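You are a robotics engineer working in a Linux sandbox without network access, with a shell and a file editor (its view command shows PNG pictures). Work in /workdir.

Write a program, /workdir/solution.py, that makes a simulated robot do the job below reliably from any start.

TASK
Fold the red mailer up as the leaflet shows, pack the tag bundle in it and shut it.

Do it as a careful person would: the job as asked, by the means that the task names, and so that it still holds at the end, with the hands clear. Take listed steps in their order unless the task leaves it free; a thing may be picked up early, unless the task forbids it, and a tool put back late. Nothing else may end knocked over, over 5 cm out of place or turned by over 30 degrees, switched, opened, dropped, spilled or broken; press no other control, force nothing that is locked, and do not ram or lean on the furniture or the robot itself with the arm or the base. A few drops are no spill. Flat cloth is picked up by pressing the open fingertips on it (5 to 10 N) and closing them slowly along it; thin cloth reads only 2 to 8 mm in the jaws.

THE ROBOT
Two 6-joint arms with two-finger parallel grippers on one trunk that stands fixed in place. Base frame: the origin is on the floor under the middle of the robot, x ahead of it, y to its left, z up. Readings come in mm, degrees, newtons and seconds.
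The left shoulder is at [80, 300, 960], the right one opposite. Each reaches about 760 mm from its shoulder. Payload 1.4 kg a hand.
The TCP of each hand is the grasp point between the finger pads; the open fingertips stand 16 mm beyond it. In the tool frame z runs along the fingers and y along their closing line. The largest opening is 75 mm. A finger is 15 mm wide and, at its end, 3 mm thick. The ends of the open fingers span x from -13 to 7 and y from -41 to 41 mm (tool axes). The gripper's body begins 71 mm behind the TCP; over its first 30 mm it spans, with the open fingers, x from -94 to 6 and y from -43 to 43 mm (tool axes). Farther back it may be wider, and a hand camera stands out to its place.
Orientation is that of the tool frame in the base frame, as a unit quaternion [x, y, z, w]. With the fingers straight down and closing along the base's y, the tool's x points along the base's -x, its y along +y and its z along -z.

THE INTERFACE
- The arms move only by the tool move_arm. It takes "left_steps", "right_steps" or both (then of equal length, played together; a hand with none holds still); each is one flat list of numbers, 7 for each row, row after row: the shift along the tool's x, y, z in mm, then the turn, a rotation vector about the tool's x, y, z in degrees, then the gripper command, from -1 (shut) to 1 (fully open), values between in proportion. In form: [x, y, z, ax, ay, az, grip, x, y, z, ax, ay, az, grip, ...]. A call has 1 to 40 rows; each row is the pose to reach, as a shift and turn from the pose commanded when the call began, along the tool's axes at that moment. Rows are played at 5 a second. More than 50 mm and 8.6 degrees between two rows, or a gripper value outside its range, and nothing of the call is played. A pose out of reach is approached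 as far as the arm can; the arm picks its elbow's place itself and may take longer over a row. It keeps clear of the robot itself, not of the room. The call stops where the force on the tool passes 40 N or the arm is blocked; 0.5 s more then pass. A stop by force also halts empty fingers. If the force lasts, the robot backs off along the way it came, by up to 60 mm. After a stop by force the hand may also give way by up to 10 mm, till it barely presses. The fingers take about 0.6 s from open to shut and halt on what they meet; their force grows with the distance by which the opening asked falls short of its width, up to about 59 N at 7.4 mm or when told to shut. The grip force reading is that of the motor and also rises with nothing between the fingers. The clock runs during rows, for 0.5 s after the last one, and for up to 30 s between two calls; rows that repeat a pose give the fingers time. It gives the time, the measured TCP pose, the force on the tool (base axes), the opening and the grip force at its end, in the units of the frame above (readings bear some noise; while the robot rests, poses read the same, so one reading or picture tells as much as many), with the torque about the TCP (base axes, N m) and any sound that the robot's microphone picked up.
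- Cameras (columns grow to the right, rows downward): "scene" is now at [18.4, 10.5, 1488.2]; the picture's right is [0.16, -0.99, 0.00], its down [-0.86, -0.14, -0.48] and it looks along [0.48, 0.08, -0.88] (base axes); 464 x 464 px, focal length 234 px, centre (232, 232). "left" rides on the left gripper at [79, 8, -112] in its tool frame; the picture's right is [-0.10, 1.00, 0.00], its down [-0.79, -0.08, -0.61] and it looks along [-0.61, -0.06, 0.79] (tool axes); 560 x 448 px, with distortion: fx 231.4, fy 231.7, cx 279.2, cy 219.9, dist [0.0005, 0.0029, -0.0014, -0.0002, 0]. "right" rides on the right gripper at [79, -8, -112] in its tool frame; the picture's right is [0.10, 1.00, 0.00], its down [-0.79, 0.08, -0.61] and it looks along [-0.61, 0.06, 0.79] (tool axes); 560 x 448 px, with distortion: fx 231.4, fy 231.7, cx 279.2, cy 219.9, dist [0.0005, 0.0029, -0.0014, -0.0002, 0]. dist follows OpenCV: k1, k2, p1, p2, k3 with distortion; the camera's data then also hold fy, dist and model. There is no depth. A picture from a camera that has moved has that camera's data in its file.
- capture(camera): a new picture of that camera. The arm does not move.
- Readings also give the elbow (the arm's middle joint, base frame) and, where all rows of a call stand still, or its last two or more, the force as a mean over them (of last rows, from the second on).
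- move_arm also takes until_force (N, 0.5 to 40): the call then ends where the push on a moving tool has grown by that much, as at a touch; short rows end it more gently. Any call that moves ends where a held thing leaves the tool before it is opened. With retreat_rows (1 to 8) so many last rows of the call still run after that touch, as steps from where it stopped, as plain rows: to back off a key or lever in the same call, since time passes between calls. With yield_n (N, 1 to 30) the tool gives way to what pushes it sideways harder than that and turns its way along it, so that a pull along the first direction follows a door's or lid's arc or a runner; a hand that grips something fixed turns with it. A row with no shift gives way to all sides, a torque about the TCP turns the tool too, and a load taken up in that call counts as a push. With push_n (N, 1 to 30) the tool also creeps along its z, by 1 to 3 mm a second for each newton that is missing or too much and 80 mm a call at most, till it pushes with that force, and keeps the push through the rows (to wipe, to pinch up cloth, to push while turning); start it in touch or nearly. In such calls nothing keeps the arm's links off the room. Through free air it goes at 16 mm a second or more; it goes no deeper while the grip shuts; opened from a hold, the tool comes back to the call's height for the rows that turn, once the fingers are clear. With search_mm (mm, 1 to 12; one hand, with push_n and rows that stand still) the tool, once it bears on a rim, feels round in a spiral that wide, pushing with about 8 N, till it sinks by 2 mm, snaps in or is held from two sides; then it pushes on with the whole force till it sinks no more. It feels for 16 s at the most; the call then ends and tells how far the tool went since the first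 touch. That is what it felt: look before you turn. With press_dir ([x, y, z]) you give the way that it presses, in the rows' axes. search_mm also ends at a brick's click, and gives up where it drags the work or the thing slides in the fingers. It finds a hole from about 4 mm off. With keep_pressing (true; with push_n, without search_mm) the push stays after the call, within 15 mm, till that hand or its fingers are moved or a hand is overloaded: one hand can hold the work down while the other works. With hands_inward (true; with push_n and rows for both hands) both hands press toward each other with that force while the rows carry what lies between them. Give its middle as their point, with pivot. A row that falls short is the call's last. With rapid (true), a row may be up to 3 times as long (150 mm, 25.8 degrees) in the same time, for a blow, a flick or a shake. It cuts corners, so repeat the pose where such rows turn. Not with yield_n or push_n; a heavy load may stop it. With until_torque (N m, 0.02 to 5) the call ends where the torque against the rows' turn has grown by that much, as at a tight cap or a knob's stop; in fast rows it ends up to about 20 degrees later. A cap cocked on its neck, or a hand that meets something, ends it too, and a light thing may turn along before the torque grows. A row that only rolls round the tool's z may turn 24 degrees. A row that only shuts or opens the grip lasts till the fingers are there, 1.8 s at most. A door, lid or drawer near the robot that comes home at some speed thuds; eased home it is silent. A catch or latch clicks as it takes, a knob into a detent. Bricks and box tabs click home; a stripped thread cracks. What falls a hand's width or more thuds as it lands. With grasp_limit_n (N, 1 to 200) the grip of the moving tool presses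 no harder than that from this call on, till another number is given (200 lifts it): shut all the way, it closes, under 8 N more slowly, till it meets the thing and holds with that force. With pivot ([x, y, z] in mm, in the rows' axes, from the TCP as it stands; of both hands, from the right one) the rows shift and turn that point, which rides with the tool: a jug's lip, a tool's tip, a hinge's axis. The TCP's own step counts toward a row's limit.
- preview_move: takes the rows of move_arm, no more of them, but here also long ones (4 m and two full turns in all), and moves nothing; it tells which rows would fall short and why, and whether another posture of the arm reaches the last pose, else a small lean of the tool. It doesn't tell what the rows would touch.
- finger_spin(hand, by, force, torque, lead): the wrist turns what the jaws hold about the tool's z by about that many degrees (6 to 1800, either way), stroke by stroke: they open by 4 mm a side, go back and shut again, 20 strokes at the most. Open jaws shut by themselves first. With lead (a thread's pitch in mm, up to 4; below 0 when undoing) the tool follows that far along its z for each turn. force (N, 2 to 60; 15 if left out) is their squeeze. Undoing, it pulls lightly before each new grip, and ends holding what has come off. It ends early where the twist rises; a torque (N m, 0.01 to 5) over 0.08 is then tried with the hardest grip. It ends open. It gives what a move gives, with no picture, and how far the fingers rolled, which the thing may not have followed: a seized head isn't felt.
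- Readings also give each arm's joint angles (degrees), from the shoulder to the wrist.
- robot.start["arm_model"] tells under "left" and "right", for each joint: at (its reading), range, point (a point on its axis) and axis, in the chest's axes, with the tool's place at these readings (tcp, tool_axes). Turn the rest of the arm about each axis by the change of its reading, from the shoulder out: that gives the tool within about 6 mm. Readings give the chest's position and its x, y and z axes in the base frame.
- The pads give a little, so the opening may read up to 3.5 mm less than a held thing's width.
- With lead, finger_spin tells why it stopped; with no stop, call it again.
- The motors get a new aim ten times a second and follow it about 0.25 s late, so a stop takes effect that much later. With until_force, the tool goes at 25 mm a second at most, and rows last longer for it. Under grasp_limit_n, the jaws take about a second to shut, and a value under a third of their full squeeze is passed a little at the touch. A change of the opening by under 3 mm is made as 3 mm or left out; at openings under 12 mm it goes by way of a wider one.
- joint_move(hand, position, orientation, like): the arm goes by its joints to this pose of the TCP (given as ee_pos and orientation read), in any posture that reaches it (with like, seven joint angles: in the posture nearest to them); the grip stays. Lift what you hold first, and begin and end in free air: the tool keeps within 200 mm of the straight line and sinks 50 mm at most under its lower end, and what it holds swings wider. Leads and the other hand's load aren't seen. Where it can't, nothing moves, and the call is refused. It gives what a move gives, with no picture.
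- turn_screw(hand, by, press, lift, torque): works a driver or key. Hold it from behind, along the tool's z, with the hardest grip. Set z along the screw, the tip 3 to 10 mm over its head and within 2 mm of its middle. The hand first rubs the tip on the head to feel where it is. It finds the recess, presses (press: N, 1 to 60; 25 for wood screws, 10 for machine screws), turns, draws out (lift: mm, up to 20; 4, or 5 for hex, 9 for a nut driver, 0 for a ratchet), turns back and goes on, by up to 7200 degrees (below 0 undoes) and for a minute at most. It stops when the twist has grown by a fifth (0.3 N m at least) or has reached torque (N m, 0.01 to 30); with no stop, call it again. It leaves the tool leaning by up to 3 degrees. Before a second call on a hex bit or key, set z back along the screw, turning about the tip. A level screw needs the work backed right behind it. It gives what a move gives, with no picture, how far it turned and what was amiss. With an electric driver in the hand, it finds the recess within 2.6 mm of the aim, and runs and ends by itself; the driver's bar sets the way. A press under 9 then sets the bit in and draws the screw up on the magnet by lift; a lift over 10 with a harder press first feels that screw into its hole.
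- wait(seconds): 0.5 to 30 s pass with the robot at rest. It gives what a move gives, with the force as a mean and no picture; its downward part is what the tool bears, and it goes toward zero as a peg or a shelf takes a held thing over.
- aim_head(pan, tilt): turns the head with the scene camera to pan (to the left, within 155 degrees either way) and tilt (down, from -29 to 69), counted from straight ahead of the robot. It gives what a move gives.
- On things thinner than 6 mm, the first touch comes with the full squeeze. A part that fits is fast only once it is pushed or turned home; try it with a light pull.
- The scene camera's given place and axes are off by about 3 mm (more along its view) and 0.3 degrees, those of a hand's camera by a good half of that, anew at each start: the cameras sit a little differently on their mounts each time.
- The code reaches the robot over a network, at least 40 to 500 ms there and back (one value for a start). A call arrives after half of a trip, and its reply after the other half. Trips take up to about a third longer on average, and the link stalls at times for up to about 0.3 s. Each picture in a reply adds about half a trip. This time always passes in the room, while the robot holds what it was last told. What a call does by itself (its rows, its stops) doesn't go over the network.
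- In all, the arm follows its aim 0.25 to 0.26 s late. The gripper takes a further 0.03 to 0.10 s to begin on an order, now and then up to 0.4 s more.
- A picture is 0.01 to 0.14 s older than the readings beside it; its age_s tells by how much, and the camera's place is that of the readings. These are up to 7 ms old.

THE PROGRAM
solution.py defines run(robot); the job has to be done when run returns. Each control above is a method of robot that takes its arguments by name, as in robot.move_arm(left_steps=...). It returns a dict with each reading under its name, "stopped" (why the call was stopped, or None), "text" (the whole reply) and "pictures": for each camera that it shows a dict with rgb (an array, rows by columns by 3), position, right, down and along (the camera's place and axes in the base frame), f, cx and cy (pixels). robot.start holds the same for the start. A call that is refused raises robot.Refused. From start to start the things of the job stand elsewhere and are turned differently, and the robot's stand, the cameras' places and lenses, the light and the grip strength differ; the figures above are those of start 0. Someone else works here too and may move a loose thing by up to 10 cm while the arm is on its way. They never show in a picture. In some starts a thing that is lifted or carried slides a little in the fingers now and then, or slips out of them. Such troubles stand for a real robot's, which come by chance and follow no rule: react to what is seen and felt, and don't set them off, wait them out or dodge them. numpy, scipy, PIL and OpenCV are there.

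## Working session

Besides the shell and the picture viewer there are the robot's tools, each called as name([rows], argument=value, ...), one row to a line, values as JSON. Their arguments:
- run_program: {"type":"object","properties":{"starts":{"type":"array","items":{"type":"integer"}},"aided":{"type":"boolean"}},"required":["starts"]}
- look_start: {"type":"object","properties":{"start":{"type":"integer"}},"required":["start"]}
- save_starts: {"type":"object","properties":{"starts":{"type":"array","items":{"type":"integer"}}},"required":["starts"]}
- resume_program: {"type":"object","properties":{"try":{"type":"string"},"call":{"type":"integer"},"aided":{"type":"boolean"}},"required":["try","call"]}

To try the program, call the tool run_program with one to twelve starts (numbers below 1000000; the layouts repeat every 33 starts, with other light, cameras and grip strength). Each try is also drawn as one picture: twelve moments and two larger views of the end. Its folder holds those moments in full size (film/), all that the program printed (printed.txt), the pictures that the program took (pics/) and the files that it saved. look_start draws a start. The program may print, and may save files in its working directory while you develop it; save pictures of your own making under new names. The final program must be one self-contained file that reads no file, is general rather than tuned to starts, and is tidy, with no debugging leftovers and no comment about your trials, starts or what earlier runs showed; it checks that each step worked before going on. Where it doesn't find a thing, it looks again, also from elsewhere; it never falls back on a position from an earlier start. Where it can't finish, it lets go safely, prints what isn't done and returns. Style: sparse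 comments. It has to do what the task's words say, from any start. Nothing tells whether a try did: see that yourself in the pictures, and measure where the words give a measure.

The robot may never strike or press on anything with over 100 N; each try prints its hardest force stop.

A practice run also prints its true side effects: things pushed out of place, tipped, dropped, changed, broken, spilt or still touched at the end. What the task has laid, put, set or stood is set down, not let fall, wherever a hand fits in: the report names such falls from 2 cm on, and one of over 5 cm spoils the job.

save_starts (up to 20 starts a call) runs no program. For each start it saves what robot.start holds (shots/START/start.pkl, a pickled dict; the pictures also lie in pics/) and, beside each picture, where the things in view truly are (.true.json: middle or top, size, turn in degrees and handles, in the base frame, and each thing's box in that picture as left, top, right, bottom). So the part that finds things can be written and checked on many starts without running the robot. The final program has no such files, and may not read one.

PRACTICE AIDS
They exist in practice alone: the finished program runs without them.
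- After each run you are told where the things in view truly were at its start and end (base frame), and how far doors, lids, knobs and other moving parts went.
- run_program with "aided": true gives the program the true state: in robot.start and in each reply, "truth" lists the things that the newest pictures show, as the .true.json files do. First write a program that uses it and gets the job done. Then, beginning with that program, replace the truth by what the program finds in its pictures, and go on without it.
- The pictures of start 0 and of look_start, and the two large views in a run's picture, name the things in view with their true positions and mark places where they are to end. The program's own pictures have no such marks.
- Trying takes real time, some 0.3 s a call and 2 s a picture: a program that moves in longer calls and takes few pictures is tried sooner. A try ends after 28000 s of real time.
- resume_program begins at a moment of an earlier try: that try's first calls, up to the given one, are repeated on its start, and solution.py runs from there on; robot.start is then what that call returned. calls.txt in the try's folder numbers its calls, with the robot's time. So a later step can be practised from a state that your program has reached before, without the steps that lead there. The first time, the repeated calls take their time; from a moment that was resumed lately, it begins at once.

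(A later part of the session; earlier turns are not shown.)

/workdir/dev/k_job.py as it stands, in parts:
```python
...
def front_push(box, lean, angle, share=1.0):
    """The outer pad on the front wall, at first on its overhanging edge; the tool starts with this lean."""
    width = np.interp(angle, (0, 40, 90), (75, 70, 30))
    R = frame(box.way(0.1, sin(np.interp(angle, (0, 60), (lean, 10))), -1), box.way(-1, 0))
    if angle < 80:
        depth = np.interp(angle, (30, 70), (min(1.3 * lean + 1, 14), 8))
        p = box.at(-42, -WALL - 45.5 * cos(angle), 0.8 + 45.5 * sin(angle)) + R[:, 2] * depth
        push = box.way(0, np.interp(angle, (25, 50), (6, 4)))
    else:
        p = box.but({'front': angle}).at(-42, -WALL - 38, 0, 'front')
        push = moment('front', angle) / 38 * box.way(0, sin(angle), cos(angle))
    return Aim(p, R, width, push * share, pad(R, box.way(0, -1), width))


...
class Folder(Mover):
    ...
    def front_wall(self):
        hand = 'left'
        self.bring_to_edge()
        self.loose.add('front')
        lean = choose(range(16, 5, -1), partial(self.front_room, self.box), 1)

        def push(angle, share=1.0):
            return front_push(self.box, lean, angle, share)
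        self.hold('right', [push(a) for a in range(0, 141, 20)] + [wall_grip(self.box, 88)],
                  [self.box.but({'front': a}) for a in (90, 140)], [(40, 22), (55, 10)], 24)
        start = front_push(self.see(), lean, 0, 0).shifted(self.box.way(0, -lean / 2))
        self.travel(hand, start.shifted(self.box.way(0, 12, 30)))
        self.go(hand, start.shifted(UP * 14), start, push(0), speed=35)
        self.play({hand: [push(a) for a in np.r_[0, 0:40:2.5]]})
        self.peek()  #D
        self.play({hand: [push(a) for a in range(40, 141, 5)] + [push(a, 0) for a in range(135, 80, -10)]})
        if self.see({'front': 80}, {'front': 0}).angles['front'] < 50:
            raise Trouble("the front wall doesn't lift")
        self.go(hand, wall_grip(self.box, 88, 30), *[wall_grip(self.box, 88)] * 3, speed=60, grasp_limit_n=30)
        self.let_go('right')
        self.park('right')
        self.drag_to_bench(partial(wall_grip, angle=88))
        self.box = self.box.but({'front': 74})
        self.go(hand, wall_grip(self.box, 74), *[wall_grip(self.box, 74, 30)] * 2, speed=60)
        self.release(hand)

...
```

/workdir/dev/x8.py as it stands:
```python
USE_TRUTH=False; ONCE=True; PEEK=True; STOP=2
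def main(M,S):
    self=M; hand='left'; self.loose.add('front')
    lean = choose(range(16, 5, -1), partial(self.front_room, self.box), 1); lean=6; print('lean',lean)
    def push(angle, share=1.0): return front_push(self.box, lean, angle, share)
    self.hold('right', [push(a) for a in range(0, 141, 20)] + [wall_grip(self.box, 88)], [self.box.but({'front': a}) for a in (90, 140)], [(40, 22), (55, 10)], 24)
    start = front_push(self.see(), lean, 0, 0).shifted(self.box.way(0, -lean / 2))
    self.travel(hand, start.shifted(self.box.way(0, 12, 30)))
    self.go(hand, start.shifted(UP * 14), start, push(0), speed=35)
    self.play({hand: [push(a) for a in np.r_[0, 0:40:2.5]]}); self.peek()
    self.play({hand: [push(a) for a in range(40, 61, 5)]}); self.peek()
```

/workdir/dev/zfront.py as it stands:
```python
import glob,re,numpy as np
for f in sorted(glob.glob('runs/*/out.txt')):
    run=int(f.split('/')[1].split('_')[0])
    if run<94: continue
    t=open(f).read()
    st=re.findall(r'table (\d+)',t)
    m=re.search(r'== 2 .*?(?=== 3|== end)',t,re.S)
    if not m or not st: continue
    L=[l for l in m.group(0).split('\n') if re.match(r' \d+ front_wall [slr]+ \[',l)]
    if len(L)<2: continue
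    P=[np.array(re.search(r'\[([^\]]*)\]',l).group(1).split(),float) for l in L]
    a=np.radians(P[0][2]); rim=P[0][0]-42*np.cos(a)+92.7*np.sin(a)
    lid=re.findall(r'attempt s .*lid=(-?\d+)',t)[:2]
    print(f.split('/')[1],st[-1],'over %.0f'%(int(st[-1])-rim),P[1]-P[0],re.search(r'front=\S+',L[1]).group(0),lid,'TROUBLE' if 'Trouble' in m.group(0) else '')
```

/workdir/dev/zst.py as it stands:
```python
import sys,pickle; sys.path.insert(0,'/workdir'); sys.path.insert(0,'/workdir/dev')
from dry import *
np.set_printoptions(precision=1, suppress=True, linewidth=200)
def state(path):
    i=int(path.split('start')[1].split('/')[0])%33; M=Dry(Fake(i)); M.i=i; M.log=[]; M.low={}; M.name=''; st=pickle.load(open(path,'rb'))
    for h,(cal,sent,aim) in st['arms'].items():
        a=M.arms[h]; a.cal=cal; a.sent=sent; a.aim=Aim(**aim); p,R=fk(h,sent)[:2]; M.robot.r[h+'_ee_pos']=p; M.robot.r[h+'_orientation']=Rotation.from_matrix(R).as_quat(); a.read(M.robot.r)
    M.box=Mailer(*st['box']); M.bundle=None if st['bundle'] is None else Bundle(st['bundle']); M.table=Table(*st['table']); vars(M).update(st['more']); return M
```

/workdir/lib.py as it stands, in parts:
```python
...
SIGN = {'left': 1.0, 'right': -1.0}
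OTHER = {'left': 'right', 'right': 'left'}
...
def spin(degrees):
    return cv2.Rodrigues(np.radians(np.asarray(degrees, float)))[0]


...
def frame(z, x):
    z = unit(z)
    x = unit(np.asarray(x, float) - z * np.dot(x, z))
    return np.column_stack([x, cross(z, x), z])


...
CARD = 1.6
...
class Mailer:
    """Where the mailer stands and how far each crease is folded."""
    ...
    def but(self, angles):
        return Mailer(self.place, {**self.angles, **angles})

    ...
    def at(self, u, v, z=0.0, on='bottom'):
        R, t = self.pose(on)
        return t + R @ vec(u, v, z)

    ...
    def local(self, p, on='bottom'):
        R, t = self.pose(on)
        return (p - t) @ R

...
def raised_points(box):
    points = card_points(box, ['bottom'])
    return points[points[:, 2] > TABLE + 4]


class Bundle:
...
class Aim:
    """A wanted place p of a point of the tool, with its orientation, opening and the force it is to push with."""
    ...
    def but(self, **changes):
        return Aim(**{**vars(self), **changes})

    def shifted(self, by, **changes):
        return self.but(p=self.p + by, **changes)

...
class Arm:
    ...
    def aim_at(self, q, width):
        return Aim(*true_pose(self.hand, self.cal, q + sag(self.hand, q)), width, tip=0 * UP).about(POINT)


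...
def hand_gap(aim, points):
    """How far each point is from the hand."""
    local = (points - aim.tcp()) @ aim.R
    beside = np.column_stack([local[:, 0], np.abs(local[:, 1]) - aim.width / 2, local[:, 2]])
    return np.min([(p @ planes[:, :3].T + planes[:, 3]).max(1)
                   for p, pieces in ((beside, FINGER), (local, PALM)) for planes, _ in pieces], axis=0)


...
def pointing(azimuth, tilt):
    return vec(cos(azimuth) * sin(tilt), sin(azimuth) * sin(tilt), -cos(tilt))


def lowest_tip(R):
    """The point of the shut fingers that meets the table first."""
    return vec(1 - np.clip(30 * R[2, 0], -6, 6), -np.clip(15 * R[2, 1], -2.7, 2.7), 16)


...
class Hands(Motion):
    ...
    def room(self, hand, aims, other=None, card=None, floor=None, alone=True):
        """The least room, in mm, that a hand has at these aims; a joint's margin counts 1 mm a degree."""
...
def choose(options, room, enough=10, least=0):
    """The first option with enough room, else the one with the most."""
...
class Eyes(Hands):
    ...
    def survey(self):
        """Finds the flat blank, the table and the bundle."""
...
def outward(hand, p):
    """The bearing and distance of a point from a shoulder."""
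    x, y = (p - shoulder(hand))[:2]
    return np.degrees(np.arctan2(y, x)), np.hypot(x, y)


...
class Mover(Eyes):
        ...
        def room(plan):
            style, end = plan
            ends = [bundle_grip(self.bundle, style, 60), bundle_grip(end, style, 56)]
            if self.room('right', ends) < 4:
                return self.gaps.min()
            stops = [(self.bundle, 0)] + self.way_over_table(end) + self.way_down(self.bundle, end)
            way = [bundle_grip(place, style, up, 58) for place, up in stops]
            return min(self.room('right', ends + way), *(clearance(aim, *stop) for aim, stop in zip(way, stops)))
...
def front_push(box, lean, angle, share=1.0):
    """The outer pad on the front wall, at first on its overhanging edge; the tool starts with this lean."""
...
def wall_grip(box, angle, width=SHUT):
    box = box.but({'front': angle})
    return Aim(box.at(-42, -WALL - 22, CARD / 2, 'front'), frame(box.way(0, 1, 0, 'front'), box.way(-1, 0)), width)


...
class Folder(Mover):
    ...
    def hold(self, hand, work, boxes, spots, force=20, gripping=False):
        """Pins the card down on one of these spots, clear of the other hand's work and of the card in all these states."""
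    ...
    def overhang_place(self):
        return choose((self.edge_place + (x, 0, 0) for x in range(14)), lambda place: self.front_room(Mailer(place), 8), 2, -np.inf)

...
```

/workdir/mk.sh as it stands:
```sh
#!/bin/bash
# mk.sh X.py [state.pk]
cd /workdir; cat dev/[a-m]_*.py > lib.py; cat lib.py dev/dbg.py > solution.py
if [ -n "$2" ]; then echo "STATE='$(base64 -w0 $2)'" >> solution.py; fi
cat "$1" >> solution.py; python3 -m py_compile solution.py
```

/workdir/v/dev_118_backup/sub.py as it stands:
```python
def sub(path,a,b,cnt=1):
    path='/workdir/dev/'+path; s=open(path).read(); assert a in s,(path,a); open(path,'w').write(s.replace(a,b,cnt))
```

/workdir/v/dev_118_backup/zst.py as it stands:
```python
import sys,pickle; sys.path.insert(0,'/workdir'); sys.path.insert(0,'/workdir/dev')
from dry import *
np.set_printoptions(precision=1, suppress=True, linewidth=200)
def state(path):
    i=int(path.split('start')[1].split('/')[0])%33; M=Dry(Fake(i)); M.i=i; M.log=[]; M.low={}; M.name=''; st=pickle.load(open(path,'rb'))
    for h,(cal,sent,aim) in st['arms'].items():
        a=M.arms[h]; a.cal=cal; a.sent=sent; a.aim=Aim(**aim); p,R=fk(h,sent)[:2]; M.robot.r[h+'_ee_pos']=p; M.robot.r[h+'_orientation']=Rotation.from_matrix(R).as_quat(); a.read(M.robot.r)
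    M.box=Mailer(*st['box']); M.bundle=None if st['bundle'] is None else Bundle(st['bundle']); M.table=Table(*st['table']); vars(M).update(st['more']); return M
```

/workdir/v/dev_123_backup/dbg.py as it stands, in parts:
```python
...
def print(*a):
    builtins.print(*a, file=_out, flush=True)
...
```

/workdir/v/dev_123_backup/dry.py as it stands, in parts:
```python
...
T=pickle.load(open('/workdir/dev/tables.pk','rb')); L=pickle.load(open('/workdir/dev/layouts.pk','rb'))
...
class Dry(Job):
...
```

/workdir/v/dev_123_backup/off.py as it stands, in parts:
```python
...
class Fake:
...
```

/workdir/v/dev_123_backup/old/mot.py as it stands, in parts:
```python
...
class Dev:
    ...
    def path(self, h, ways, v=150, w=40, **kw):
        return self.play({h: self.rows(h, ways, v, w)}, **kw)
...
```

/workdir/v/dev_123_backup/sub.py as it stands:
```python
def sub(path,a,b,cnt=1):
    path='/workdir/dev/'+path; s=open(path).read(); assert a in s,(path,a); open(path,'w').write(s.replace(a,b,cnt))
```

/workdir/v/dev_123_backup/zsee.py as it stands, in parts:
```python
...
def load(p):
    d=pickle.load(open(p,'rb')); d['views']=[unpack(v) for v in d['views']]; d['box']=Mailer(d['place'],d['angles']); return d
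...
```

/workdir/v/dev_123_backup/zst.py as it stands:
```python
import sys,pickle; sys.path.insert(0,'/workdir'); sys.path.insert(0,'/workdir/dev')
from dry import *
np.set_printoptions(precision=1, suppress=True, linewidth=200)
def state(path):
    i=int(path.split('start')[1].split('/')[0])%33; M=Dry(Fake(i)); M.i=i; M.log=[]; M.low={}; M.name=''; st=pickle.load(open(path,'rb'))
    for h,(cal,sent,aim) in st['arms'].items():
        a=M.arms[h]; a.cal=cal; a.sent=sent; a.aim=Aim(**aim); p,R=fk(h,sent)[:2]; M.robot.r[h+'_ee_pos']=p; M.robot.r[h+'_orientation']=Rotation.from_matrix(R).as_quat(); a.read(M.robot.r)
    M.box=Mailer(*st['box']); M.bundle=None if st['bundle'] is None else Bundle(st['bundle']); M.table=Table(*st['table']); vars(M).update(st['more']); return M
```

```bash
cd /workdir && python3 - <<'E'
import sys; sys.path.insert(0,'/workdir/dev')
from sub import sub
sub('k_job.py', "depth = np.interp(angle, (30, 70), (min(1.3 * lean + 1, 14), 8))", "depth = np.interp(angle, (10, 30, 70), (min(1.3 * lean + 1, 14), 14, 8))")
sub('k_job.py', "np.interp(angle, (25, 50), (6, 4))", "np.interp(angle, (30, 60), (max(9 - lean / 2, 4), 4))")
E
./mk.sh dev/x8.py runs/106_start24/state2.pk
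```

```text
(no output)
```

resume_program(try="106_start24", call=135, aided=true)

```text
start 24: the program ran to its end; ended at 254 s after 15 calls; force stops 0; side effects: tag mailer is still touched; tag mailer front is still touched; picture: runs/134_start24/film.png
truly, at the start (base frame, mm): red mailer middle [335.0, 23.0, 741.0], turned -57.0 degrees; tag bundle middle [492.0, -140.0, 751.0], turned -151.0 degrees; red mailer inside top [339.0, 25.0, 742.0], turned -57.0 degrees; red mailer left back ear middle [338.0, 142.0, 741.0], turned to 0.0 degrees (shut 90.0, open 0.0); red mailer left lid wing middle [402.0, 174.0, 741.0], turned to 0.0 degrees (shut 90.0, open 0.0); red mailer left outer wall middle [278.0, 110.0, 741.0], turned to -0.0 degrees (shut 90.0, open 0.0); red mailer left wall top middle [263.0, 131.0, 741.0], turned to -0.0 degrees (shut 90.0, open 0.0); red mailer left inner wall middle [250.0, 152.0, 741.0], turned to -0.0 degrees (shut 90.0, open 0.0); red mailer back wall middle [393.0, 61.0, 741.0], turned to -0.0 degrees (shut 90.0, open 0.0); red mailer lid middle [450.0, 99.0, 741.0], turned to -0.0 degrees (shut 90.0, open 0.0); red mailer tuck flap middle [505.0, 135.0, 741.0], turned to -0.0 degrees (shut 90.0, open 0.0); red mailer left front ear middle [225.0, 67.0, 741.0], turned to -0.0 degrees (shut 90.0, open 0.0); red mailer front wall middle [278.0, -15.0, 741.0], turned to 0.0 degrees (shut 90.0, open 0.0); red mailer right lid wing middle [501.0, 25.0, 741.0], turned to 0.0 degrees (shut 90.0, open 0.0); red mailer right back ear middle [446.0, -22.0, 741.0], turned to 0.0 degrees (shut 90.0, open 0.0); red mailer right outer wall middle [393.0, -64.0, 741.0], turned to -0.0 degrees (shut 90.0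, open 0.0)
truly, at the end (base frame, mm): red mailer middle [319.0, 103.0, 741.0], turned -85.0 degrees; tag bundle middle [578.0, -229.0, 751.0], turned -180.0 degrees; red mailer inside top [323.0, 103.0, 742.0], turned -85.0 degrees; red mailer right outer wall middle [328.0, -1.0, 741.0], turned to 0.0 degrees (shut 90.0, open 0.0); red mailer front wall middle [256.0, 97.0, 756.0], turned to 41.1 degrees (shut 90.0, open 0.0); red mailer right back ear middle [385.0, 10.0, 760.0], turned to -1.0 degrees (shut 90.0, open 0.0); red mailer right wall top middle [331.0, -27.0, 741.0], turned to 0.3 degrees (shut 90.0, open 0.0); red mailer left front ear middle [248.0, 194.0, 756.0], turned to 0.9 degrees (shut 90.0, open 0.0); red mailer back wall middle [376.0, 108.0, 762.0], turned to 60.5 degrees (shut 90.0, open 0.0); red mailer right front ear middle [266.0, 0.0, 755.0], turned to 0.0 degrees (shut 90.0, open 0.0); red mailer right inner wall middle [333.0, -52.0, 741.0], turned to 0.3 degrees (shut 90.0, open 0.0); red mailer left outer wall middle [310.0, 207.0, 741.0], turned to 0.1 degrees (shut 90.0, open 0.0); red mailer right lid wing middle [428.0, 23.0, 815.0], turned to -0.5 degrees (shut 90.0, open 0.0); red mailer left wall top middle [307.0, 232.0, 741.0], turned to 0.2 degrees (shut 90.0, open 0.0); red mailer lid middle [419.0, 112.0, 814.0], turned to -15.0 degrees (shut 90.0, open 0.0); red mailer left back ear middle [367.0, 205.0, 760.0], turned to -1.0 degrees (shut 90.0, open 0.0)
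truly, parts that move: red mailer left back ear turns from 90 (shut) to 0 (open) degrees: 0 at the start, -1 to 0 on the way, -1 at the end; red mailer left lid wing turns from 90 (shut) to 0 (open) degrees: 0 at the start, 0 to 0.1 on the way, 0.1 at the end; red mailer left outer wall turns from 90 (shut) to 0 (open) degrees: -0 at the start, -0 to 0.6 on the way, 0.1 at the end; red mailer left wall top turns from 90 (shut) to 0 (open) degrees: -0 at the start, -0 to 0.2 on the way, 0.2 at the end; red mailer left inner wall turns from 90 (shut) to 0 (open) degrees: -0 at the start, -0 to -0 on the way, 0 at the end; red mailer back wall turns from 90 (shut) to 0 (open) degrees: -0 at the start, -0 to 66.5 on the way, 60.5 at the end; red mailer lid turns from 90 (shut) to 0 (open) degrees: -0 at the start, -15 to -0 on the way, -15 at the end; red mailer tuck flap turns from 90 (shut) to 0 (open) degrees: -0 at the start, -0 to 1.4 on the way, 1.4 at the end
```

```bash
cd /workdir && cat runs/134_start24/out.txt; cat dev/d_arm.py dev/f_hands.py
```

```text
lean 6
 138 hold sr [307.  98. -79.] e[ 0.1 -0.4 -0.1] 0.92/425 front=1 back=66 lid=-13
 142 main sr [306.  98. -79.] e[-0.3 -0.6  0.1] 0.91/364 front=1 back=61 lid=-14
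147    main l at[-46.5 -83.4  14.7] err[-5.8 -3.2 -1.1] push[1.  5.8 5.3] F[-0.2  4.4  4. ] w72.4
        [313. 101. -81.] front=23 back=61 lid=-15
150    main l at[-46.4 -68.5  29.9] err[-5.3 -1.3 -1. ] push[1.6 3.7 6.7] F[-0.1  2.5  3.4] w54.2
        [319. 103. -85.] front=41 back=60 lid=-15
== end call 150 t=254 cpu=1


# ---------------------------------------------------------------- moving

POINT = vec(0, 0, 16)  # the ends of the shut fingers, in the tool frame
SHUT, OPEN = 0.0, 75.0


class Trouble(Exception):
    pass


class Aim:
    """A wanted place p of a point of the tool, with its orientation, opening and the force it is to push with."""

    def __init__(self, p, R, width=SHUT, push=(0, 0, 0), tip=POINT):
        self.p, self.R, self.width = np.array(p, float), R, width
        self.push, self.tip = np.array(push, float), np.array(tip, float)

    def but(self, **changes):
        return Aim(**{**vars(self), **changes})

    def shifted(self, by, **changes):
        return self.but(p=self.p + by, **changes)

    def about(self, tip):
        return self.but(p=self.p + self.R @ (tip - self.tip), tip=tip)

    def tcp(self):
        return self.p - self.R @ self.tip

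    def toward(self, b, t):
        def mix(x, y):
            return x + (y - x) * t
        return Aim(mix(self.p, b.p), self.R @ spin(rotvec(self.R.T @ b.R) * t), mix(self.width, b.width),
                   mix(self.push, b.push), mix(self.tip, b.tip))


class Arm:
    def __init__(self, hand, reading):
        self.hand, self.cal, self.astray = hand, CAL_MEAN.copy(), False
        self.read(reading)
        self.sent = self.q.copy()
        self.aim = self.actual()

    def read(self, reading):
        R = Rotation.from_quat(reading[self.hand + '_orientation']).as_matrix()
        self.q = ik(self.hand, np.array(reading[self.hand + '_ee_pos'], float), R)[0]
        self.width = reading[self.hand + '_gripper_width']
        self.force = np.array(reading[self.hand + '_contact_force'], float)  #D

    def bent(self):
        return self.q + sag(self.hand, self.q) + FLEX * (self.q - self.sent)

    def actual(self, tip=POINT):
        return Aim(*true_pose(self.hand, self.cal, self.bent()), self.width, tip=0 * UP).about(tip)

    def joints(self, aim):
        """The angles to command for an aim, and their margin."""
        B, base = spin([self.cal[9], self.cal[10], 0]), shoulder(self.hand)
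        q, slack = ik(self.hand, base + B.T @ (aim.tcp() - base - self.cal[6:9]), B.T @ aim.R)
        p, R, axes, points = fk(self.hand, q)
        give = (1 + FLEX) * np.degrees(levers(axes, points, p + R @ aim.tip) @ aim.push / STIFF)
        q = q - self.cal[:6] - sag(self.hand, q) + give
        return q, min(slack / 2, (q - LIMITS[:, 0]).min(), (LIMITS[:, 1] - q).min())

    def aim_at(self, q, width):
        return Aim(*true_pose(self.hand, self.cal, q + sag(self.hand, q)), width, tip=0 * UP).about(POINT)


class Motion:
    def __init__(self, robot):
        self.robot = robot
        self.arms = {h: Arm(h, robot.start) for h in HANDS}
        self.heard = ''

    def row_count(self, hand, a, b, speed):
        (p0, R0), (p1, R1) = (fk(hand, self.arms[hand].joints(x)[0])[:2] for x in (a, b))
        far = max(np.linalg.norm(p1 - p0), np.linalg.norm(b.p - a.p))
        return int(max(far / (speed / 5), np.linalg.norm(rotvec(R0.T @ R1)) / min(7, speed / 10), abs(b.width - a.width) / 25) + 0.99) or 1

    def swing(self, hand, aim, start=None, pace=1.0):
        """Rows on which the joints turn evenly."""
        arm = self.arms[hand]
        start = start or arm.aim
        q0, q1 = arm.joints(start)[0], arm.joints(aim)[0]
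        poses = [fk(hand, q0 + (q1 - q0) * t)[:2] for t in np.linspace(0, 1, 9)]
        steps = [max(np.linalg.norm(b[0] - a[0]) / 42, np.linalg.norm(rotvec(a[1].T @ b[1])) / 7.5)
                 for a, b in zip(poses, poses[1:])]
        n = int(max(8 * max(steps) / pace, abs(aim.width - start.width) / 25)) + 1
        return [arm.aim_at(q0 + (q1 - q0) * t, start.width + (aim.width - start.width) * t)
                for t in np.arange(1, n) / n] + [aim]

    def play(self, rows, **options):
        """Plays the rows of one hand or both."""
        for hand, aims in rows.items():
            if min(self.arms[hand].joints(aim)[1] for aim in aims) < 0:
                raise Trouble(f"the {hand} arm doesn't reach")
        count = max(map(len, rows.values()))
        for first in range(0, count, 40):
            steps, ends = {}, {}
            for hand, aims in rows.items():
                arm = self.arms[hand]
                p0, R0 = fk(hand, arm.sent)[:2]
                numbers = []
                for i in range(first, min(first + 40, count)):
                    aim = aims[min(i, len(aims) - 1)]
                    q = arm.joints(aim)[0]
                    p, R = fk(hand, q)[:2]
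                    numbers += map(float, [*(R0.T @ (p - p0)), *rotvec(R0.T @ R), np.clip(aim.width / 37.5 - 1, -1, 1)])
                steps[hand + '_steps'], ends[hand] = numbers, (q, aim)
            try:
                self.take(self.robot.move_arm(**steps, **options), ends)
            except self.robot.Refused as refusal:
                raise Trouble(str(refusal))

    def take(self, reply, ends):
        self.heard += reply['text']
        short = reply['stopped'] or ('out of reach' in reply['text'] and 'out of reach')
        for hand, arm in self.arms.items():
            arm.read(reply)
            if hand in ends:
                arm.sent, arm.aim = ends[hand]
            if short:
                arm.sent, arm.astray = arm.q.copy(), True
                arm.aim = arm.actual()
        if short:
            raise Trouble(f'the arm stopped: {short}')

    def settle(self, hand):
        """Makes the command agree with the arm again after a move that fell short."""
        arm = self.arms[hand]
        p, R = fk(hand, arm.q)[:2]
        with suppress(self.robot.Refused):
            self.take(self.robot.joint_move(hand=hand, position=p.tolist(), orientation=Rotation.from_matrix(R).as_quat().tolist()),
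                      {hand: (arm.q.copy(), arm.actual())})
        arm.astray = False

    def go(self, hand, *aims, speed=120, **options):
        self.together({hand: aims}, speed, **options)

    def together(self, ways, speed, **options):
        """Moves the hands, in step, along straight lines through their aims."""
        rows = {hand: [self.arms[hand].aim] for hand in ways}
        for goals in zip(*ways.values()):
            legs = [(hand, rows[hand][-1].about(b.tip), b) for hand, b in zip(ways, goals)]
            count = max(self.row_count(*leg, speed) for leg in legs)
            for hand, a, b in legs:
                rows[hand] += [a.toward(b, (i + 1) / count) for i in range(count)]
        self.play({hand: aims[1:] for hand, aims in rows.items()}, **options)

    def pause(self, seconds):
        self.take(self.robot.wait(seconds=seconds), {})


# ---------------------------------------------------------------- hands at the table

PARK = vec(-45, 0, 100, 70, 90, 0)


def pointing(azimuth, tilt):
    return vec(cos(azimuth) * sin(tilt), sin(azimuth) * sin(tilt), -cos(tilt))


def lowest_tip(R):
    """The point of the shut fingers that meets the table first."""
    return vec(1 - np.clip(30 * R[2, 0], -6, 6), -np.clip(15 * R[2, 1], -2.7, 2.7), 16)


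def facing(hand, p, z, x, most=106):
    """An orientation with z as given and x as near to the wanted way as the wrist can roll."""
    R = frame(z, x)
    for _ in range(4):
        roll = ik(hand, p - R @ POINT, R)[0][5]
        R = R @ spin([0, 0, SIGN[hand] * (roll - np.clip(roll, -most, most))])
    return R


class Hands(Motion):
    def __init__(self, robot):
        super().__init__(robot)
        self.box = self.bundle = self.table = self.gaps = None

    def shape(self, hand, aim):
        q, margin = self.arms[hand].joints(aim)
        return aim, hand_points(aim), arm_balls(hand, q), (q, margin)

    def room(self, hand, aims, other=None, card=None, floor=None, alone=True):
        """The least room, in mm, that a hand has at these aims; a joint's margin counts 1 mm a degree."""
        beside, its_points, its_balls, _ = self.shape(OTHER[hand], other or self.arms[OTHER[hand]].aim)
        gaps = []
        for aim, points, balls, (q, margin) in (self.shape(hand, aim) for aim in aims):
            commanded = hand_points(Aim(*fk(hand, q)[:2], aim.width, tip=0 * UP))
            gaps.append([margin, arms_gap(balls, its_balls), hand_gap(aim, its_points).min(), hand_gap(beside, points).min(),
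                         min(body_gap(points), body_gap(commanded)) + 6, body_gap(balls[:6], BALLS[:6, 4]),
                         points[-len(PALM_SKIN):, 2].min() - TABLE if floor is None else points[:, 2].min() - TABLE - floor,
                         99 if card is None else min(hand_gap(aim, card).min(), (cdist(card, balls[:6]) - BALLS[:6, 4]).min()),
                         self.table.leaflet_gap(points)])
        self.gaps = np.min(gaps, axis=0)
        return self.gaps.min() if alone else self.gaps[1:4].min()

    def things(self):
        points = card_points(self.box)
        return points if self.bundle is None else np.vstack([points, self.bundle.points()])

    def travel(self, hand, goal):
        """Takes a free hand to a goal on a way that keeps clear of everything."""
        arm, things = self.arms[hand], self.things()
        start = arm.aim.but(push=0 * UP)
        middle = (arm.joints(start)[0] + arm.joints(goal)[0]) / 2
        park = arm.aim_at(PARK, goal.width)
        ways = [[]] + [[arm.aim_at(middle - (0, up, 0, 0, 0, 0), goal.width)] for up in (8, 16, 26)]
        for up in (50, 110):
            a, b = start.shifted(UP * up), goal.shifted(UP * up)
            ways += [[a], [b], [a, b]]
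        a, b = (x.shifted(-50 * x.R[:, 2] + 20 * UP) for x in (start, goal))
        ways += [[a], [b], [a, b], [park], [a, park, b]]
        for x, y, z in ((0, 70, 30), (0, 140, 50), (-50, 100, 40), (60, 100, 40)):
            a, b = (end.shifted(vec(x, y * SIGN[hand], z)) for end in (start, goal))
            ways += [[a], [b], [a, b]]
        ways += [[arm.aim_at(middle + x, goal.width)] for x in np.random.default_rng(0).normal(0, 22, (40, 6))]
        needed = min(self.room(hand, [start, goal], card=things, floor=0) - 3, 15)
        best = -np.inf, None
        for way in ways:
            stops = [start] + way + [goal]
            rows = sum((self.swing(hand, b, a) for a, b in zip(stops, stops[1:])), [])
            best = max(best, (self.room(hand, rows, card=things, floor=0), rows), key=lambda x: x[0])
            if best[0] >= needed:
                break
        if best[0] < min(needed, 2):
            raise Trouble(f'no free way for the {hand} hand')
        self.play({hand: best[1]})

    def parked(self, hand):
        return np.abs(self.arms[hand].sent - PARK).max() < 10

    def park(self, *hands):
        for hand in hands or HANDS:
            if not self.parked(hand):
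                self.travel(hand, self.arms[hand].aim_at(PARK, SHUT))

    def let_go(self, hand, back=60):
        aim = self.arms[hand].aim.but(push=0 * UP)
        self.go(hand, aim, aim.shifted(UP * 4), aim.shifted(-aim.R[:, 2] * back), speed=90)

    def free_hands(self):
        """Lets go of whatever the hands hold or press on, and takes them out of the way."""
        order = sorted(HANDS, key=lambda hand: np.linalg.norm(self.arms[hand].aim.push))
        for hand in order:
            arm = self.arms[hand]
            with suppress(Trouble):
                if arm.astray:
                    self.settle(hand)
                if not self.parked(hand):
                    loose = arm.actual().but(width=min(arm.width + 16, OPEN))
                    ways = [loose.shifted(way * far) for far in (70, 40) for way in (-loose.R[:, 2], UP, unit(UP - loose.R[:, 2]))]
                    self.go(hand, loose, loose, choose(ways, lambda aim: self.room(hand, [aim]), 5, -np.inf), speed=60, grasp_limit_n=200)
        for hand in order * 2:
            with suppress(Trouble):
                self.park(hand)


def choose(options, room, enough=10, least=0):
    """The first option with enough room, else the one with the most."""
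    best = -np.inf, None
    for option in options:
        best = max(best, (room(option), option), key=lambda x: x[0])
        if best[0] >= enough:
            break
    if best[0] < least:
        raise Trouble('no room for the hands')
    return best[1]
```

```bash
cd /workdir && sed -n 1,60p dev/zre.py; grep -n "STIFF\|FLEX" dev/a_kin.py
```

```text
"""dry run of the back wall's redo from places round the edge place"""
import sys; sys.path.insert(0,'/workdir/dev')
from zst import *
CALS=pickle.load(open('/workdir/dev/cals.pk','rb'))
for i in map(int,sys.argv[2:]):
  for d in eval(sys.argv[1]):
    M=Dry(Fake(i)); M.i=i; M.log=[]; M.low={}; M.stop=99; M.name='redo'
    lib.search_bundle=lambda *a,**k:M.bundle; lib.print=lambda *a:None
    M.survey()
    for a,c in zip(M.arms.values(),CALS[i]): a.cal=np.array(c); a.aim=a.aim_at(a.sent,a.aim.width)
    M.clear_bundle(); M.bundle=Bundle((M.table.front+330,M.table.right+45,180)); M.low={}; M.log=[]
    M.box=Mailer(M.edge_place+d,{'back':61,'lid':-12}); M.loose={'back','lid','front'}
    try: M.bring_to_edge(); r="ok "+" ".join(M.log)
    except Exception as e: r=f'FAIL {e} '+'<'.join(f.name for f in traceback.extract_tb(e.__traceback__)[::-1][:4])+str(M.gaps)
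    builtins.print(i,f'xe={T[i][0]:.0f}',d,r,'; '.join(f'{" ".join(k[1:])} {v:.0f}' for k,v in M.low.items()),flush=True)
33:STIFF = np.array([340, 430, 300, 18, 18, 16.0])  # N m / rad
34:FLEX = 0.2  # share of a joint's give that its motor doesn't read
129:    return FLEX * np.degrees(torque / STIFF)
```

```bash
cd /workdir && cat dev/mc.py; python3 dev/zfront.py | tail -80
```

```text
"""mc.py mode seed0 seed1 : mode r = random blank places (prepare only); c = random arm errors (whole job)"""
import sys; sys.path.insert(0,'/workdir/dev')
from zst import *
A=np.array([c for v in pickle.load(open('/workdir/dev/cals.pk','rb')).values() for c in v])
class R(Dry):
    def survey(s):
        super().survey(); g=s.rng
        for a in s.arms.values():
            a.cal=A.mean(0)+1.15*(g.multivariate_normal(A.mean(0),np.cov(A.T))-A.mean(0)); a.aim=a.aim_at(a.sent,a.aim.width)
        if s.mode=='k':
            for a,c in zip(s.arms.values(),pickle.load(open('/workdir/dev/cals.pk','rb'))[s.i]): a.cal=np.array(c); a.aim=a.aim_at(a.sent,a.aim.width)
        if s.mode=='r':
            while True:
                m=Mailer((s.table.front+g.uniform(70,220),g.uniform(-90,300),g.uniform(-180,180))); P=card_points(m)
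                if s.table.margin(P).min()>-8 and s.table.leaflet_gap(P)>-10 and s.bundle.gap(P)>3 and m.place[0]<590: break
            s.box=m
        s.log.append(f'{s.box.place.round().astype(int)}')
    def drag(s,rows,*f):
        s.worst=min(s.worst,s.table.margin(s.box.at(*BALANCE))); super().drag(rows,*f)
mode=sys.argv[1]
for seed in (range(int(sys.argv[2]),int(sys.argv[3])) if len(sys.argv)==4 else map(int,sys.argv[2:])):
    i=seed%33; M=R(Fake(i)); M.i=i; M.log=[]; M.low={}; M.stop=0 if mode=='r' else 99; M.mode=mode; M.rng=np.random.default_rng(seed); M.worst=999
    lib.search_bundle=lambda *a,**k:M.bundle; lib.print=lambda *a:a[0].startswith(('    alongs','    reach')) or M.log.append(' '.join(map(str,a)).strip()[:40])
    try: M.log.append(' '.join(M.work()) or 'OK')
    except Exception as e: M.log.append(f'FAIL {M.name} {e!r} '+'<'.join(f.name for f in traceback.extract_tb(e.__traceback__)[::-1][:6])+str(M.gaps))
    builtins.print(seed,i,f'xe={T[i][0]:.0f} w{M.worst:.0f}',' '.join(x[:1] if x.startswith('carry') else x for x in M.log if x[0]!='v'),''.join(f'\n      {" ".join(k)} {v:.0f}' for k,v in M.low.items()),flush=True)
094_start10 316 over 18 [ 4.  0. -3.] front=78 ['-12', '-12'] 
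094_start13 314 over 20 [ 4.  1. -3.] front=77 ['-10', '-14'] 
094_start14 308 over 20 [ 4.  1. -2.] front=75 ['-11', '-19'] 
094_start17 312 over 20 [ 4.  1. -3.] front=76 ['-13', '-13'] 
094_start4 222 over 10 [ 3.  1. -3.] front=6 ['-11', '-16'] TROUBLE
094_start6 268 over 21 [ 4.  1. -3.] front=76 ['-15', '-16'] 
094_start7 318 over 17 [ 3.  2. -3.] front=77 ['-12', '-10'] 
094_start9 272 over 20 [ 4.  1. -2.] front=79 ['2', '-1'] 
100_start15 316 over 18 [ 5.  1. -3.] front=76 ['-18', '-15'] 
100_start16 266 over 20 [ 4.  1. -2.] front=76 ['-13', '-15'] 
100_start19 318 over 20 [ 4.  2. -3.] front=78 ['-12', '-13'] 
100_start21 316 over 22 [ 4.  1. -2.] front=76 ['-5', '-8'] 
100_start23 370 over 20 [ 5.  1. -3.] front=74 ['-14', '-12'] 
100_start25 268 over 17 [ 4.  1. -2.] front=77 ['-14', '-14'] 
100_start26 318 over 19 [ 4.  1. -2.] front=76 ['-13', '-8'] 
100_start27 216 over 11 [ 8.  2. -5.] front=74 ['-14', '-17'] 
100_start29 270 over 21 [ 4.  1. -2.] front=77 ['-11', '-13'] 
100_start30 414 over 20 [ 3.  0. -3.] front=77 ['-16', '-14'] 
106_start0 220 over 8 [ 5.  2. -4.] front=75 ['-13', '-16'] 
106_start19 320 over 19 [ 5.  0. -3.] front=79 ['-14', '-13'] 
106_start22 364 over 21 [ 5.  1. -3.] front=76 ['-17', '-12'] 
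106_start23 370 over 21 [ 5.  0. -3.] front=77 ['-13', '-14'] 
106_start24 216 over 9 [ 2.  0. -1.] front=1 ['-10', '-13'] TROUBLE
106_start27 216 over 10 [ 7.  2. -6.] front=72 ['-13', '-19'] 
106_start28 318 over 20 [ 4.  1. -2.] front=77 ['-17', '-17'] 
106_start29 270 over 21 [ 4.  0. -2.] front=77 ['-13', '-13'] 
106_start30 414 over 20 [ 4.  0. -2.] front=77 ['-14', '-8'] 
106_start31 268 over 18 [ 2.  1. -2.] front=78 ['-13', '-10'] 
106_start32 266 over 20 [ 3.  0. -2.] front=79 ['-13', '-15'] 
106_start5 370 over 31 [ 3.  0. -3.] front=75 ['-14', '-14'] 
115_start10 318 over 21 [ 5.  0. -2.] front=76 ['-10', '-12'] 
115_start12 266 over 28 [ 4.  1. -2.] front=77 ['-14', '-16'] 
115_start13 314 over 21 [ 3.  1. -2.] front=78 ['-12', '-15'] 
115_start18 368 over 28 [ 5.  0. -2.] front=78 ['-14', '-15'] 
115_start2 320 over 29 [ 5.  0. -2.] front=76 ['-12', '-12'] 
115_start21 318 over 19 [ 5. -1. -2.] front=75 ['-14', '-14'] 
115_start28 318 over 19 [ 3.  1. -3.] front=79 ['-8', '-9'] 
115_start3 264 over 22 [ 4.  0. -2.] front=76 ['-15', '-15'] 
115_start30 412 over 19 [ 4. -1. -3.] front=77 ['-16', '-14'] 
115_start6 268 over 20 [ 3.  1. -3.] front=78 ['-12', '-13'] 
115_start7 318 over 20 [ 2.  2. -3.] front=76 ['-15', '-15'] 
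115_start9 272 over 18 [ 4.  1. -3.] front=78 ['-3', '-11'] 
119_start951 218 over 12 [ 7.  2. -6.] front=71 ['-12', '-15'] 
122_start23 370 over 22 [ 5.  0. -4.] front=76 ['-14', '-13'] 
122_start26 316 over 23 [ 4.  2. -4.] front=76 ['-18', '-15'] 
122_start28 320 over 20 [ 4.  1. -2.] front=78 ['-16', '-18'] 
122_start30 416 over 20 [ 5. -1. -2.] front=76 ['-13', '-11'] 
122_start7 318 over 18 [ 3.  1. -4.] front=78 ['-16', '-15'] 
122_start951 220 over 14 [ 6.  2. -6.] front=72 ['-13', '-14'] 
126_start2532 226 over 6 [ 5.  2. -3.] front=78 ['-6', '-14'] 
126_start2566 266 over 18 [ 2.  2. -2.] front=77 ['-15', '-11'] 
```

```bash
cd /workdir && cat dev/zst.py | head -80; cat > dev/zpin.py <<'E'
import sys; sys.path.insert(0,'/workdir/dev')
from zst import *
CALS=pickle.load(open('/workdir/dev/cals.pk','rb'))
for i in map(int,sys.argv[1:]):
    M=Dry(Fake(i)); M.i=i; M.log=[]; M.low={}; M.stop=99; M.name='redo'
    lib.search_bundle=lambda *a,**k:M.bundle; lib.print=lambda *a:None
    M.survey()
    for a,c in zip(M.arms.values(),CALS[i]): a.cal=np.array(c); a.aim=a.aim_at(a.sent,a.aim.width)
    M.box=box=Mailer(M.overhang_place(),{'back':61,'lid':-12}); self=M; hand='right'
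    lean = choose(range(16, 5, -1), partial(self.front_room, self.box), 1)
    work=[front_push(box,lean,a) for a in range(0,141,20)]+[wall_grip(box,88)]
    card = np.vstack([raised_points(box.but({'front':a})) for a in (90,140)]); out = outward(hand, box.origin)[0]
    res=[]
    for u,v in ((0,20),(10,20),(20,5),(20,20),(30,10),(30,20),(40,5),(40,22),(55,10)):
        best=(-99,)
        for tilt in (30,20,42):
          for azimuth in (0,25,50,-25,75):
            for roll in (0,45,-45,90,-90):
                R = frame(pointing(out - SIGN[hand] * azimuth, tilt), -pointing(out, 90)) @ spin([0, 0, roll])
                aim=Aim(box.at(u,v,CARD),R,tip=lowest_tip(R))
                own = min(self.room(hand, [aim, aim.shifted(-aim.R[:, 2] * 60)], work[-1]), hand_gap(aim, card).min(initial=99) + 6)
                r= own if own < max(4,best[0]) else min(own, self.room(OTHER[hand], work, aim, alone=False))
                best=max(best,(round(r),tilt,azimuth,roll))
        res.append(f'{u},{v}:{best}')
    builtins.print(i,T[i][0],'lean',lean,box.place,' '.join(res),flush=True)
E
./mk.sh dev/x8.py runs/106_start24/state2.pk; time python3 dev/zpin.py 24 4 6 10 5 30
```

```text
import sys,pickle; sys.path.insert(0,'/workdir'); sys.path.insert(0,'/workdir/dev')
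from dry import *
np.set_printoptions(precision=1, suppress=True, linewidth=200)
def state(path):
    i=int(path.split('start')[1].split('/')[0])%33; M=Dry(Fake(i)); M.i=i; M.log=[]; M.low={}; M.name=''; st=pickle.load(open(path,'rb'))
    for h,(cal,sent,aim) in st['arms'].items():
        a=M.arms[h]; a.cal=cal; a.sent=sent; a.aim=Aim(**aim); p,R=fk(h,sent)[:2]; M.robot.r[h+'_ee_pos']=p; M.robot.r[h+'_orientation']=Rotation.from_matrix(R).as_quat(); a.read(M.robot.r)
    M.box=Mailer(*st['box']); M.bundle=None if st['bundle'] is None else Bundle(st['bundle']); M.table=Table(*st['table']); vars(M).update(st['more']); return M
24 220.5805200343038 lean 8 [308.6 100.  -80. ] 0,20:(0, 30, 75, -45) 10,20:(-1, 42, 75, -45) 20,5:(-2, 42, 50, 0) 20,20:(-1, 42, 75, -45) 30,10:(4, 42, 25, 45) 30,20:(1, 42, 75, -45) 40,5:(10, 42, 25, 45) 40,22:(3, 42, 25, 0) 55,10:(13, 42, 25, 45)
4 219.6552255750707 lean 8 [310.7 100.  -80. ] 0,20:(-1, 42, 75, -45) 10,20:(-1, 42, 75, -45) 20,5:(1, 42, 75, -45) 20,20:(-1, 42, 75, -45) 30,10:(5, 42, 25, 45) 30,20:(1, 42, 75, -45) 40,5:(10, 42, 25, 45) 40,22:(2, 42, 25, 45) 55,10:(13, 42, 25, 45)
6 270.2036640405701 lean 16 [349.2 100.  -80. ] 0,20:(2, 42, 75, -45) 10,20:(2, 42, 75, -45) 20,5:(4, 42, 75, -45) 20,20:(2, 42, 75, -45) 30,10:(4, 42, 25, 45) 30,20:(4, 42, 25, 45) 40,5:(8, 42, 25, 45) 40,22:(5, 42, 25, 45) 55,10:(14, 42, 25, 45)
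10 317.6878855222666 lean 16 [396.7 100.  -80. ] 0,20:(-9, 42, 25, 45) 10,20:(-3, 42, 25, 45) 20,5:(-4, 42, 25, 45) 20,20:(0, 42, 25, 45) 30,10:(3, 42, 25, 45) 30,20:(3, 42, 25, 45) 40,5:(5, 42, 25, 45) 40,22:(9, 42, 25, 45) 55,10:(11, 42, 25, 45)
5 370.4588541326142 lean 16 [443.5 100.  -90. ] 0,20:(-2, 42, 25, 45) 10,20:(-3, 42, 25, 45) 20,5:(-1, 42, 50, 0) 20,20:(-1, 30, 25, 45) 30,10:(4, 42, 25, 45) 30,20:(2, 42, 25, 45) 40,5:(9, 42, 25, 45) 40,22:(4, 42, 25, 45) 55,10:(15, 42, 25, 45)
30 419.3965661083336 lean 16 [492.4 100.  -90. ] 0,20:(-5, 42, 25, 45) 10,20:(-1, 42, 25, 45) 20,5:(0, 42, 50, 0) 20,20:(2, 42, 25, 45) 30,10:(4, 42, 25, 45) 30,20:(4, 42, 25, 45) 40,5:(7, 42, 25, 45) 40,22:(7, 42, 25, 45) 55,10:(13, 42, 25, 45)
real	0m11.198s
user	0m11.100s
sys	0m0.122s
```

```bash
cd /workdir && cat > dev/zpin.py <<'E'
import sys; sys.path.insert(0,'/workdir/dev')
from zst import *
CALS=pickle.load(open('/workdir/dev/cals.pk','rb'))
for i in map(int,sys.argv[1:]):
    M=Dry(Fake(i)); M.i=i; M.log=[]; M.low={}; M.stop=99; M.name='redo'
    lib.search_bundle=lambda *a,**k:M.bundle; lib.print=lambda *a:None
    M.survey()
    for a,c in zip(M.arms.values(),CALS[i]): a.cal=np.array(c); a.aim=a.aim_at(a.sent,a.aim.width)
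    M.box=box=Mailer(M.overhang_place(),{'back':61,'lid':-12}); self=M; hand='right'
    lean = choose(range(16, 5, -1), partial(self.front_room, self.box), 1)
    work=[front_push(box,lean,a) for a in range(0,141,20)]+[wall_grip(box,88)]
    card = np.vstack([raised_points(box.but({'front':a})) for a in (90,140)]); out = outward(hand, box.origin)[0]
    res=[]
    for u,v,w in ((40,0,0),(44,2,0),(48,2,0),(55,10,0),(55,10,30),(60,12,40),(65,12,40)):
        best=(-99,)
        for tilt in (30,42):
          for azimuth in (0,12,25,37,50):
            for roll in ((0,45,-45,90,-90) if not w else (0,)):
                R = frame(pointing(out - SIGN[hand] * azimuth, tilt), -pointing(out - (SIGN[hand] * azimuth if w else 0), 90)) @ spin([0, 0, roll])
                aim=Aim(box.at(u,v,CARD),R,w,tip=lowest_tip(R))
                r=[self.room(hand, [aim, aim.shifted(-aim.R[:, 2] * 60)], work[-1]), hand_gap(aim, card).min(initial=99) + 6]
                if min(r)>best[0]: r.append(self.room(OTHER[hand], work, aim, alone=False))
                best=max(best,(min(r),np.round(r).astype(int).tolist(),tilt,azimuth,roll))
        res.append(f'\n   {u},{v},{w}:{best[1:]}')
    builtins.print(i,T[i][0],'lean',lean,box.place,' '.join(res),flush=True)
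E
time python3 dev/zpin.py 24 4 6 10 30
```

```text
24 220.5805200343038 lean 8 [308.6 100.  -80. ] 
   40,0,0:([11, 5, 7], 42, 25, 45) 
   44,2,0:([11, 8, 10], 42, 25, 45) 
   48,2,0:([13, 8, 13], 42, 25, 45) 
   55,10,0:([19, 13, 18], 42, 25, 45) 
   55,10,30:([-12, 3, -12], 42, 50, 0) 
   60,12,40:([-9, 3, -9], 42, 50, 0) 
   65,12,40:([-5, 2, -5], 42, 50, 0)
4 219.6552255750707 lean 8 [310.7 100.  -80. ] 
   40,0,0:([11, 5, 7], 42, 25, 45) 
   44,2,0:([11, 8, 10], 42, 25, 45) 
   48,2,0:([13, 8, 13], 42, 25, 45) 
   55,10,0:([19, 13, 18], 42, 25, 45) 
   55,10,30:([-12, 3, -12], 42, 50, 0) 
   60,12,40:([-9, 3, -9], 42, 50, 0) 
   65,12,40:([-5, 2, -5], 42, 50, 0)
6 270.2036640405701 lean 16 [349.2 100.  -80. ] 
   40,0,0:([12, 4, 12], 42, 37, 45) 
   44,2,0:([13, 7, 13], 42, 37, 45) 
   48,2,0:([14, 7, 14], 42, 37, 45) 
   55,10,0:([18, 14, 18], 42, 25, 45) 
   55,10,30:([-12, 3, -12], 42, 50, 0) 
   60,12,40:([-10, 2, -10], 42, 50, 0) 
   65,12,40:([-7, 2, -7], 42, 50, 0)
10 317.6878855222666 lean 16 [396.7 100.  -80. ] 
   40,0,0:([6, 4, 8], 42, 50, 0) 
   44,2,0:([13, 4, 13], 42, 37, 45) 
   48,2,0:([14, 4, 14], 42, 37, 45) 
   55,10,0:([17, 11, 17], 42, 25, 45) 
   55,10,30:([-12, 3, -12], 42, 50, 0) 
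   60,12,40:([-12, 2, -12], 42, 50, 0) 
   65,12,40:([-9, 2, -9], 42, 50, 0)
30 419.3965661083336 lean 16 [492.4 100.  -90. ] 
   40,0,0:([12, 3, 12], 42, 37, 45) 
   44,2,0:([13, 6, 13], 42, 37, 45) 
   48,2,0:([14, 6, 14], 42, 37, 45) 
   55,10,0:([18, 13, 18], 42, 25, 45) 
   55,10,30:([-12, 3, -12], 42, 50, 0) 
   60,12,40:([-11, 2, -11], 42, 50, 0) 
   65,12,40:([-7, 3, -7], 42, 50, 0)
real	0m5.986s
user	0m6.021s
sys	0m0.062s
```

```bash
cd /workdir && cat > dev/zpin2.py <<'E'
import sys; sys.path.insert(0,'/workdir/dev')
from zst import *
CALS=pickle.load(open('/workdir/dev/cals.pk','rb'))
for i in map(int,sys.argv[2:]):
  res=[]
  for spots in eval(sys.argv[1]):
    M=Dry(Fake(i)); M.i=i; M.log=[]; M.low={}; M.stop=99; M.name='redo'
    lib.search_bundle=lambda *a,**k:M.bundle; lib.print=lambda *a:None
    M.survey(); M.bundle=Bundle((M.table.front+330,M.table.right+45,180))
    for a,c in zip(M.arms.values(),CALS[i]): a.cal=np.array(c); a.aim=a.aim_at(a.sent,a.aim.width)
    M.box=box=Mailer(M.overhang_place(),{'back':61,'lid':-12}); self=M; hand='right'
    lean = choose(range(16, 5, -1), partial(self.front_room, self.box), 1)
    work=[front_push(box,lean,a) for a in range(0,141,20)]+[wall_grip(box,88)]
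    M.hold('right',work,[box.but({'front':a}) for a in (90,140)],spots,24)
    res.append(box.local(M.arms['right'].aim.p)[:2].round())
  builtins.print(i,round(T[i][0]),'lean',lean,*res,flush=True)
E
time python3 dev/zpin2.py "[[(40,22),(55,10)],[(44,8),(55,10)],[(43,11),(48,9),(55,10)]]" 0 24 4 27 6 9 10 13 5 22 30
```

```text
0 222 lean 8 [55. 10.] [44.  8.] [55. 10.]
24 221 lean 8 [55. 10.] [44.  8.] [55. 10.]
4 220 lean 8 [55. 10.] [44.  8.] [48.  9.]
27 219 lean 9 [55. 10.] [44.  8.] [55. 10.]
6 270 lean 16 [55. 10.] [44.  8.] [43. 11.]
9 268 lean 16 [55. 10.] [44.  8.] [43. 11.]
10 318 lean 16 [55. 10.] [55. 10.] [43. 11.]
13 320 lean 16 [55. 10.] [55. 10.] [43. 11.]
5 370 lean 16 [55. 10.] [44.  8.] [48.  9.]
22 372 lean 16 [55. 10.] [44.  8.] [48.  9.]
30 419 lean 16 [55. 10.] [55. 10.] [43. 11.]
real	0m17.099s
user	0m17.014s
sys	0m0.076s
```

```bash
cd /workdir && sed -i 's/\[(40, 22), (55, 10)\], 24)/[(44, 8), (55, 10)], 24)/' dev/k_job.py dev/x8.py && grep -n "(44, 8)" dev/k_job.py dev/x8.py && ./mk.sh dev/x8.py runs/106_start24/state2.pk
```

```text
dev/k_job.py:280:                  [self.box.but({'front': a}) for a in (90, 140)], [(44, 8), (55, 10)], 24)
dev/x8.py:6:    self.hold('right', [push(a) for a in range(0, 141, 20)] + [wall_grip(self.box, 88)], [self.box.but({'front': a}) for a in (90, 140)], [(44, 8), (55, 10)], 24)
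```

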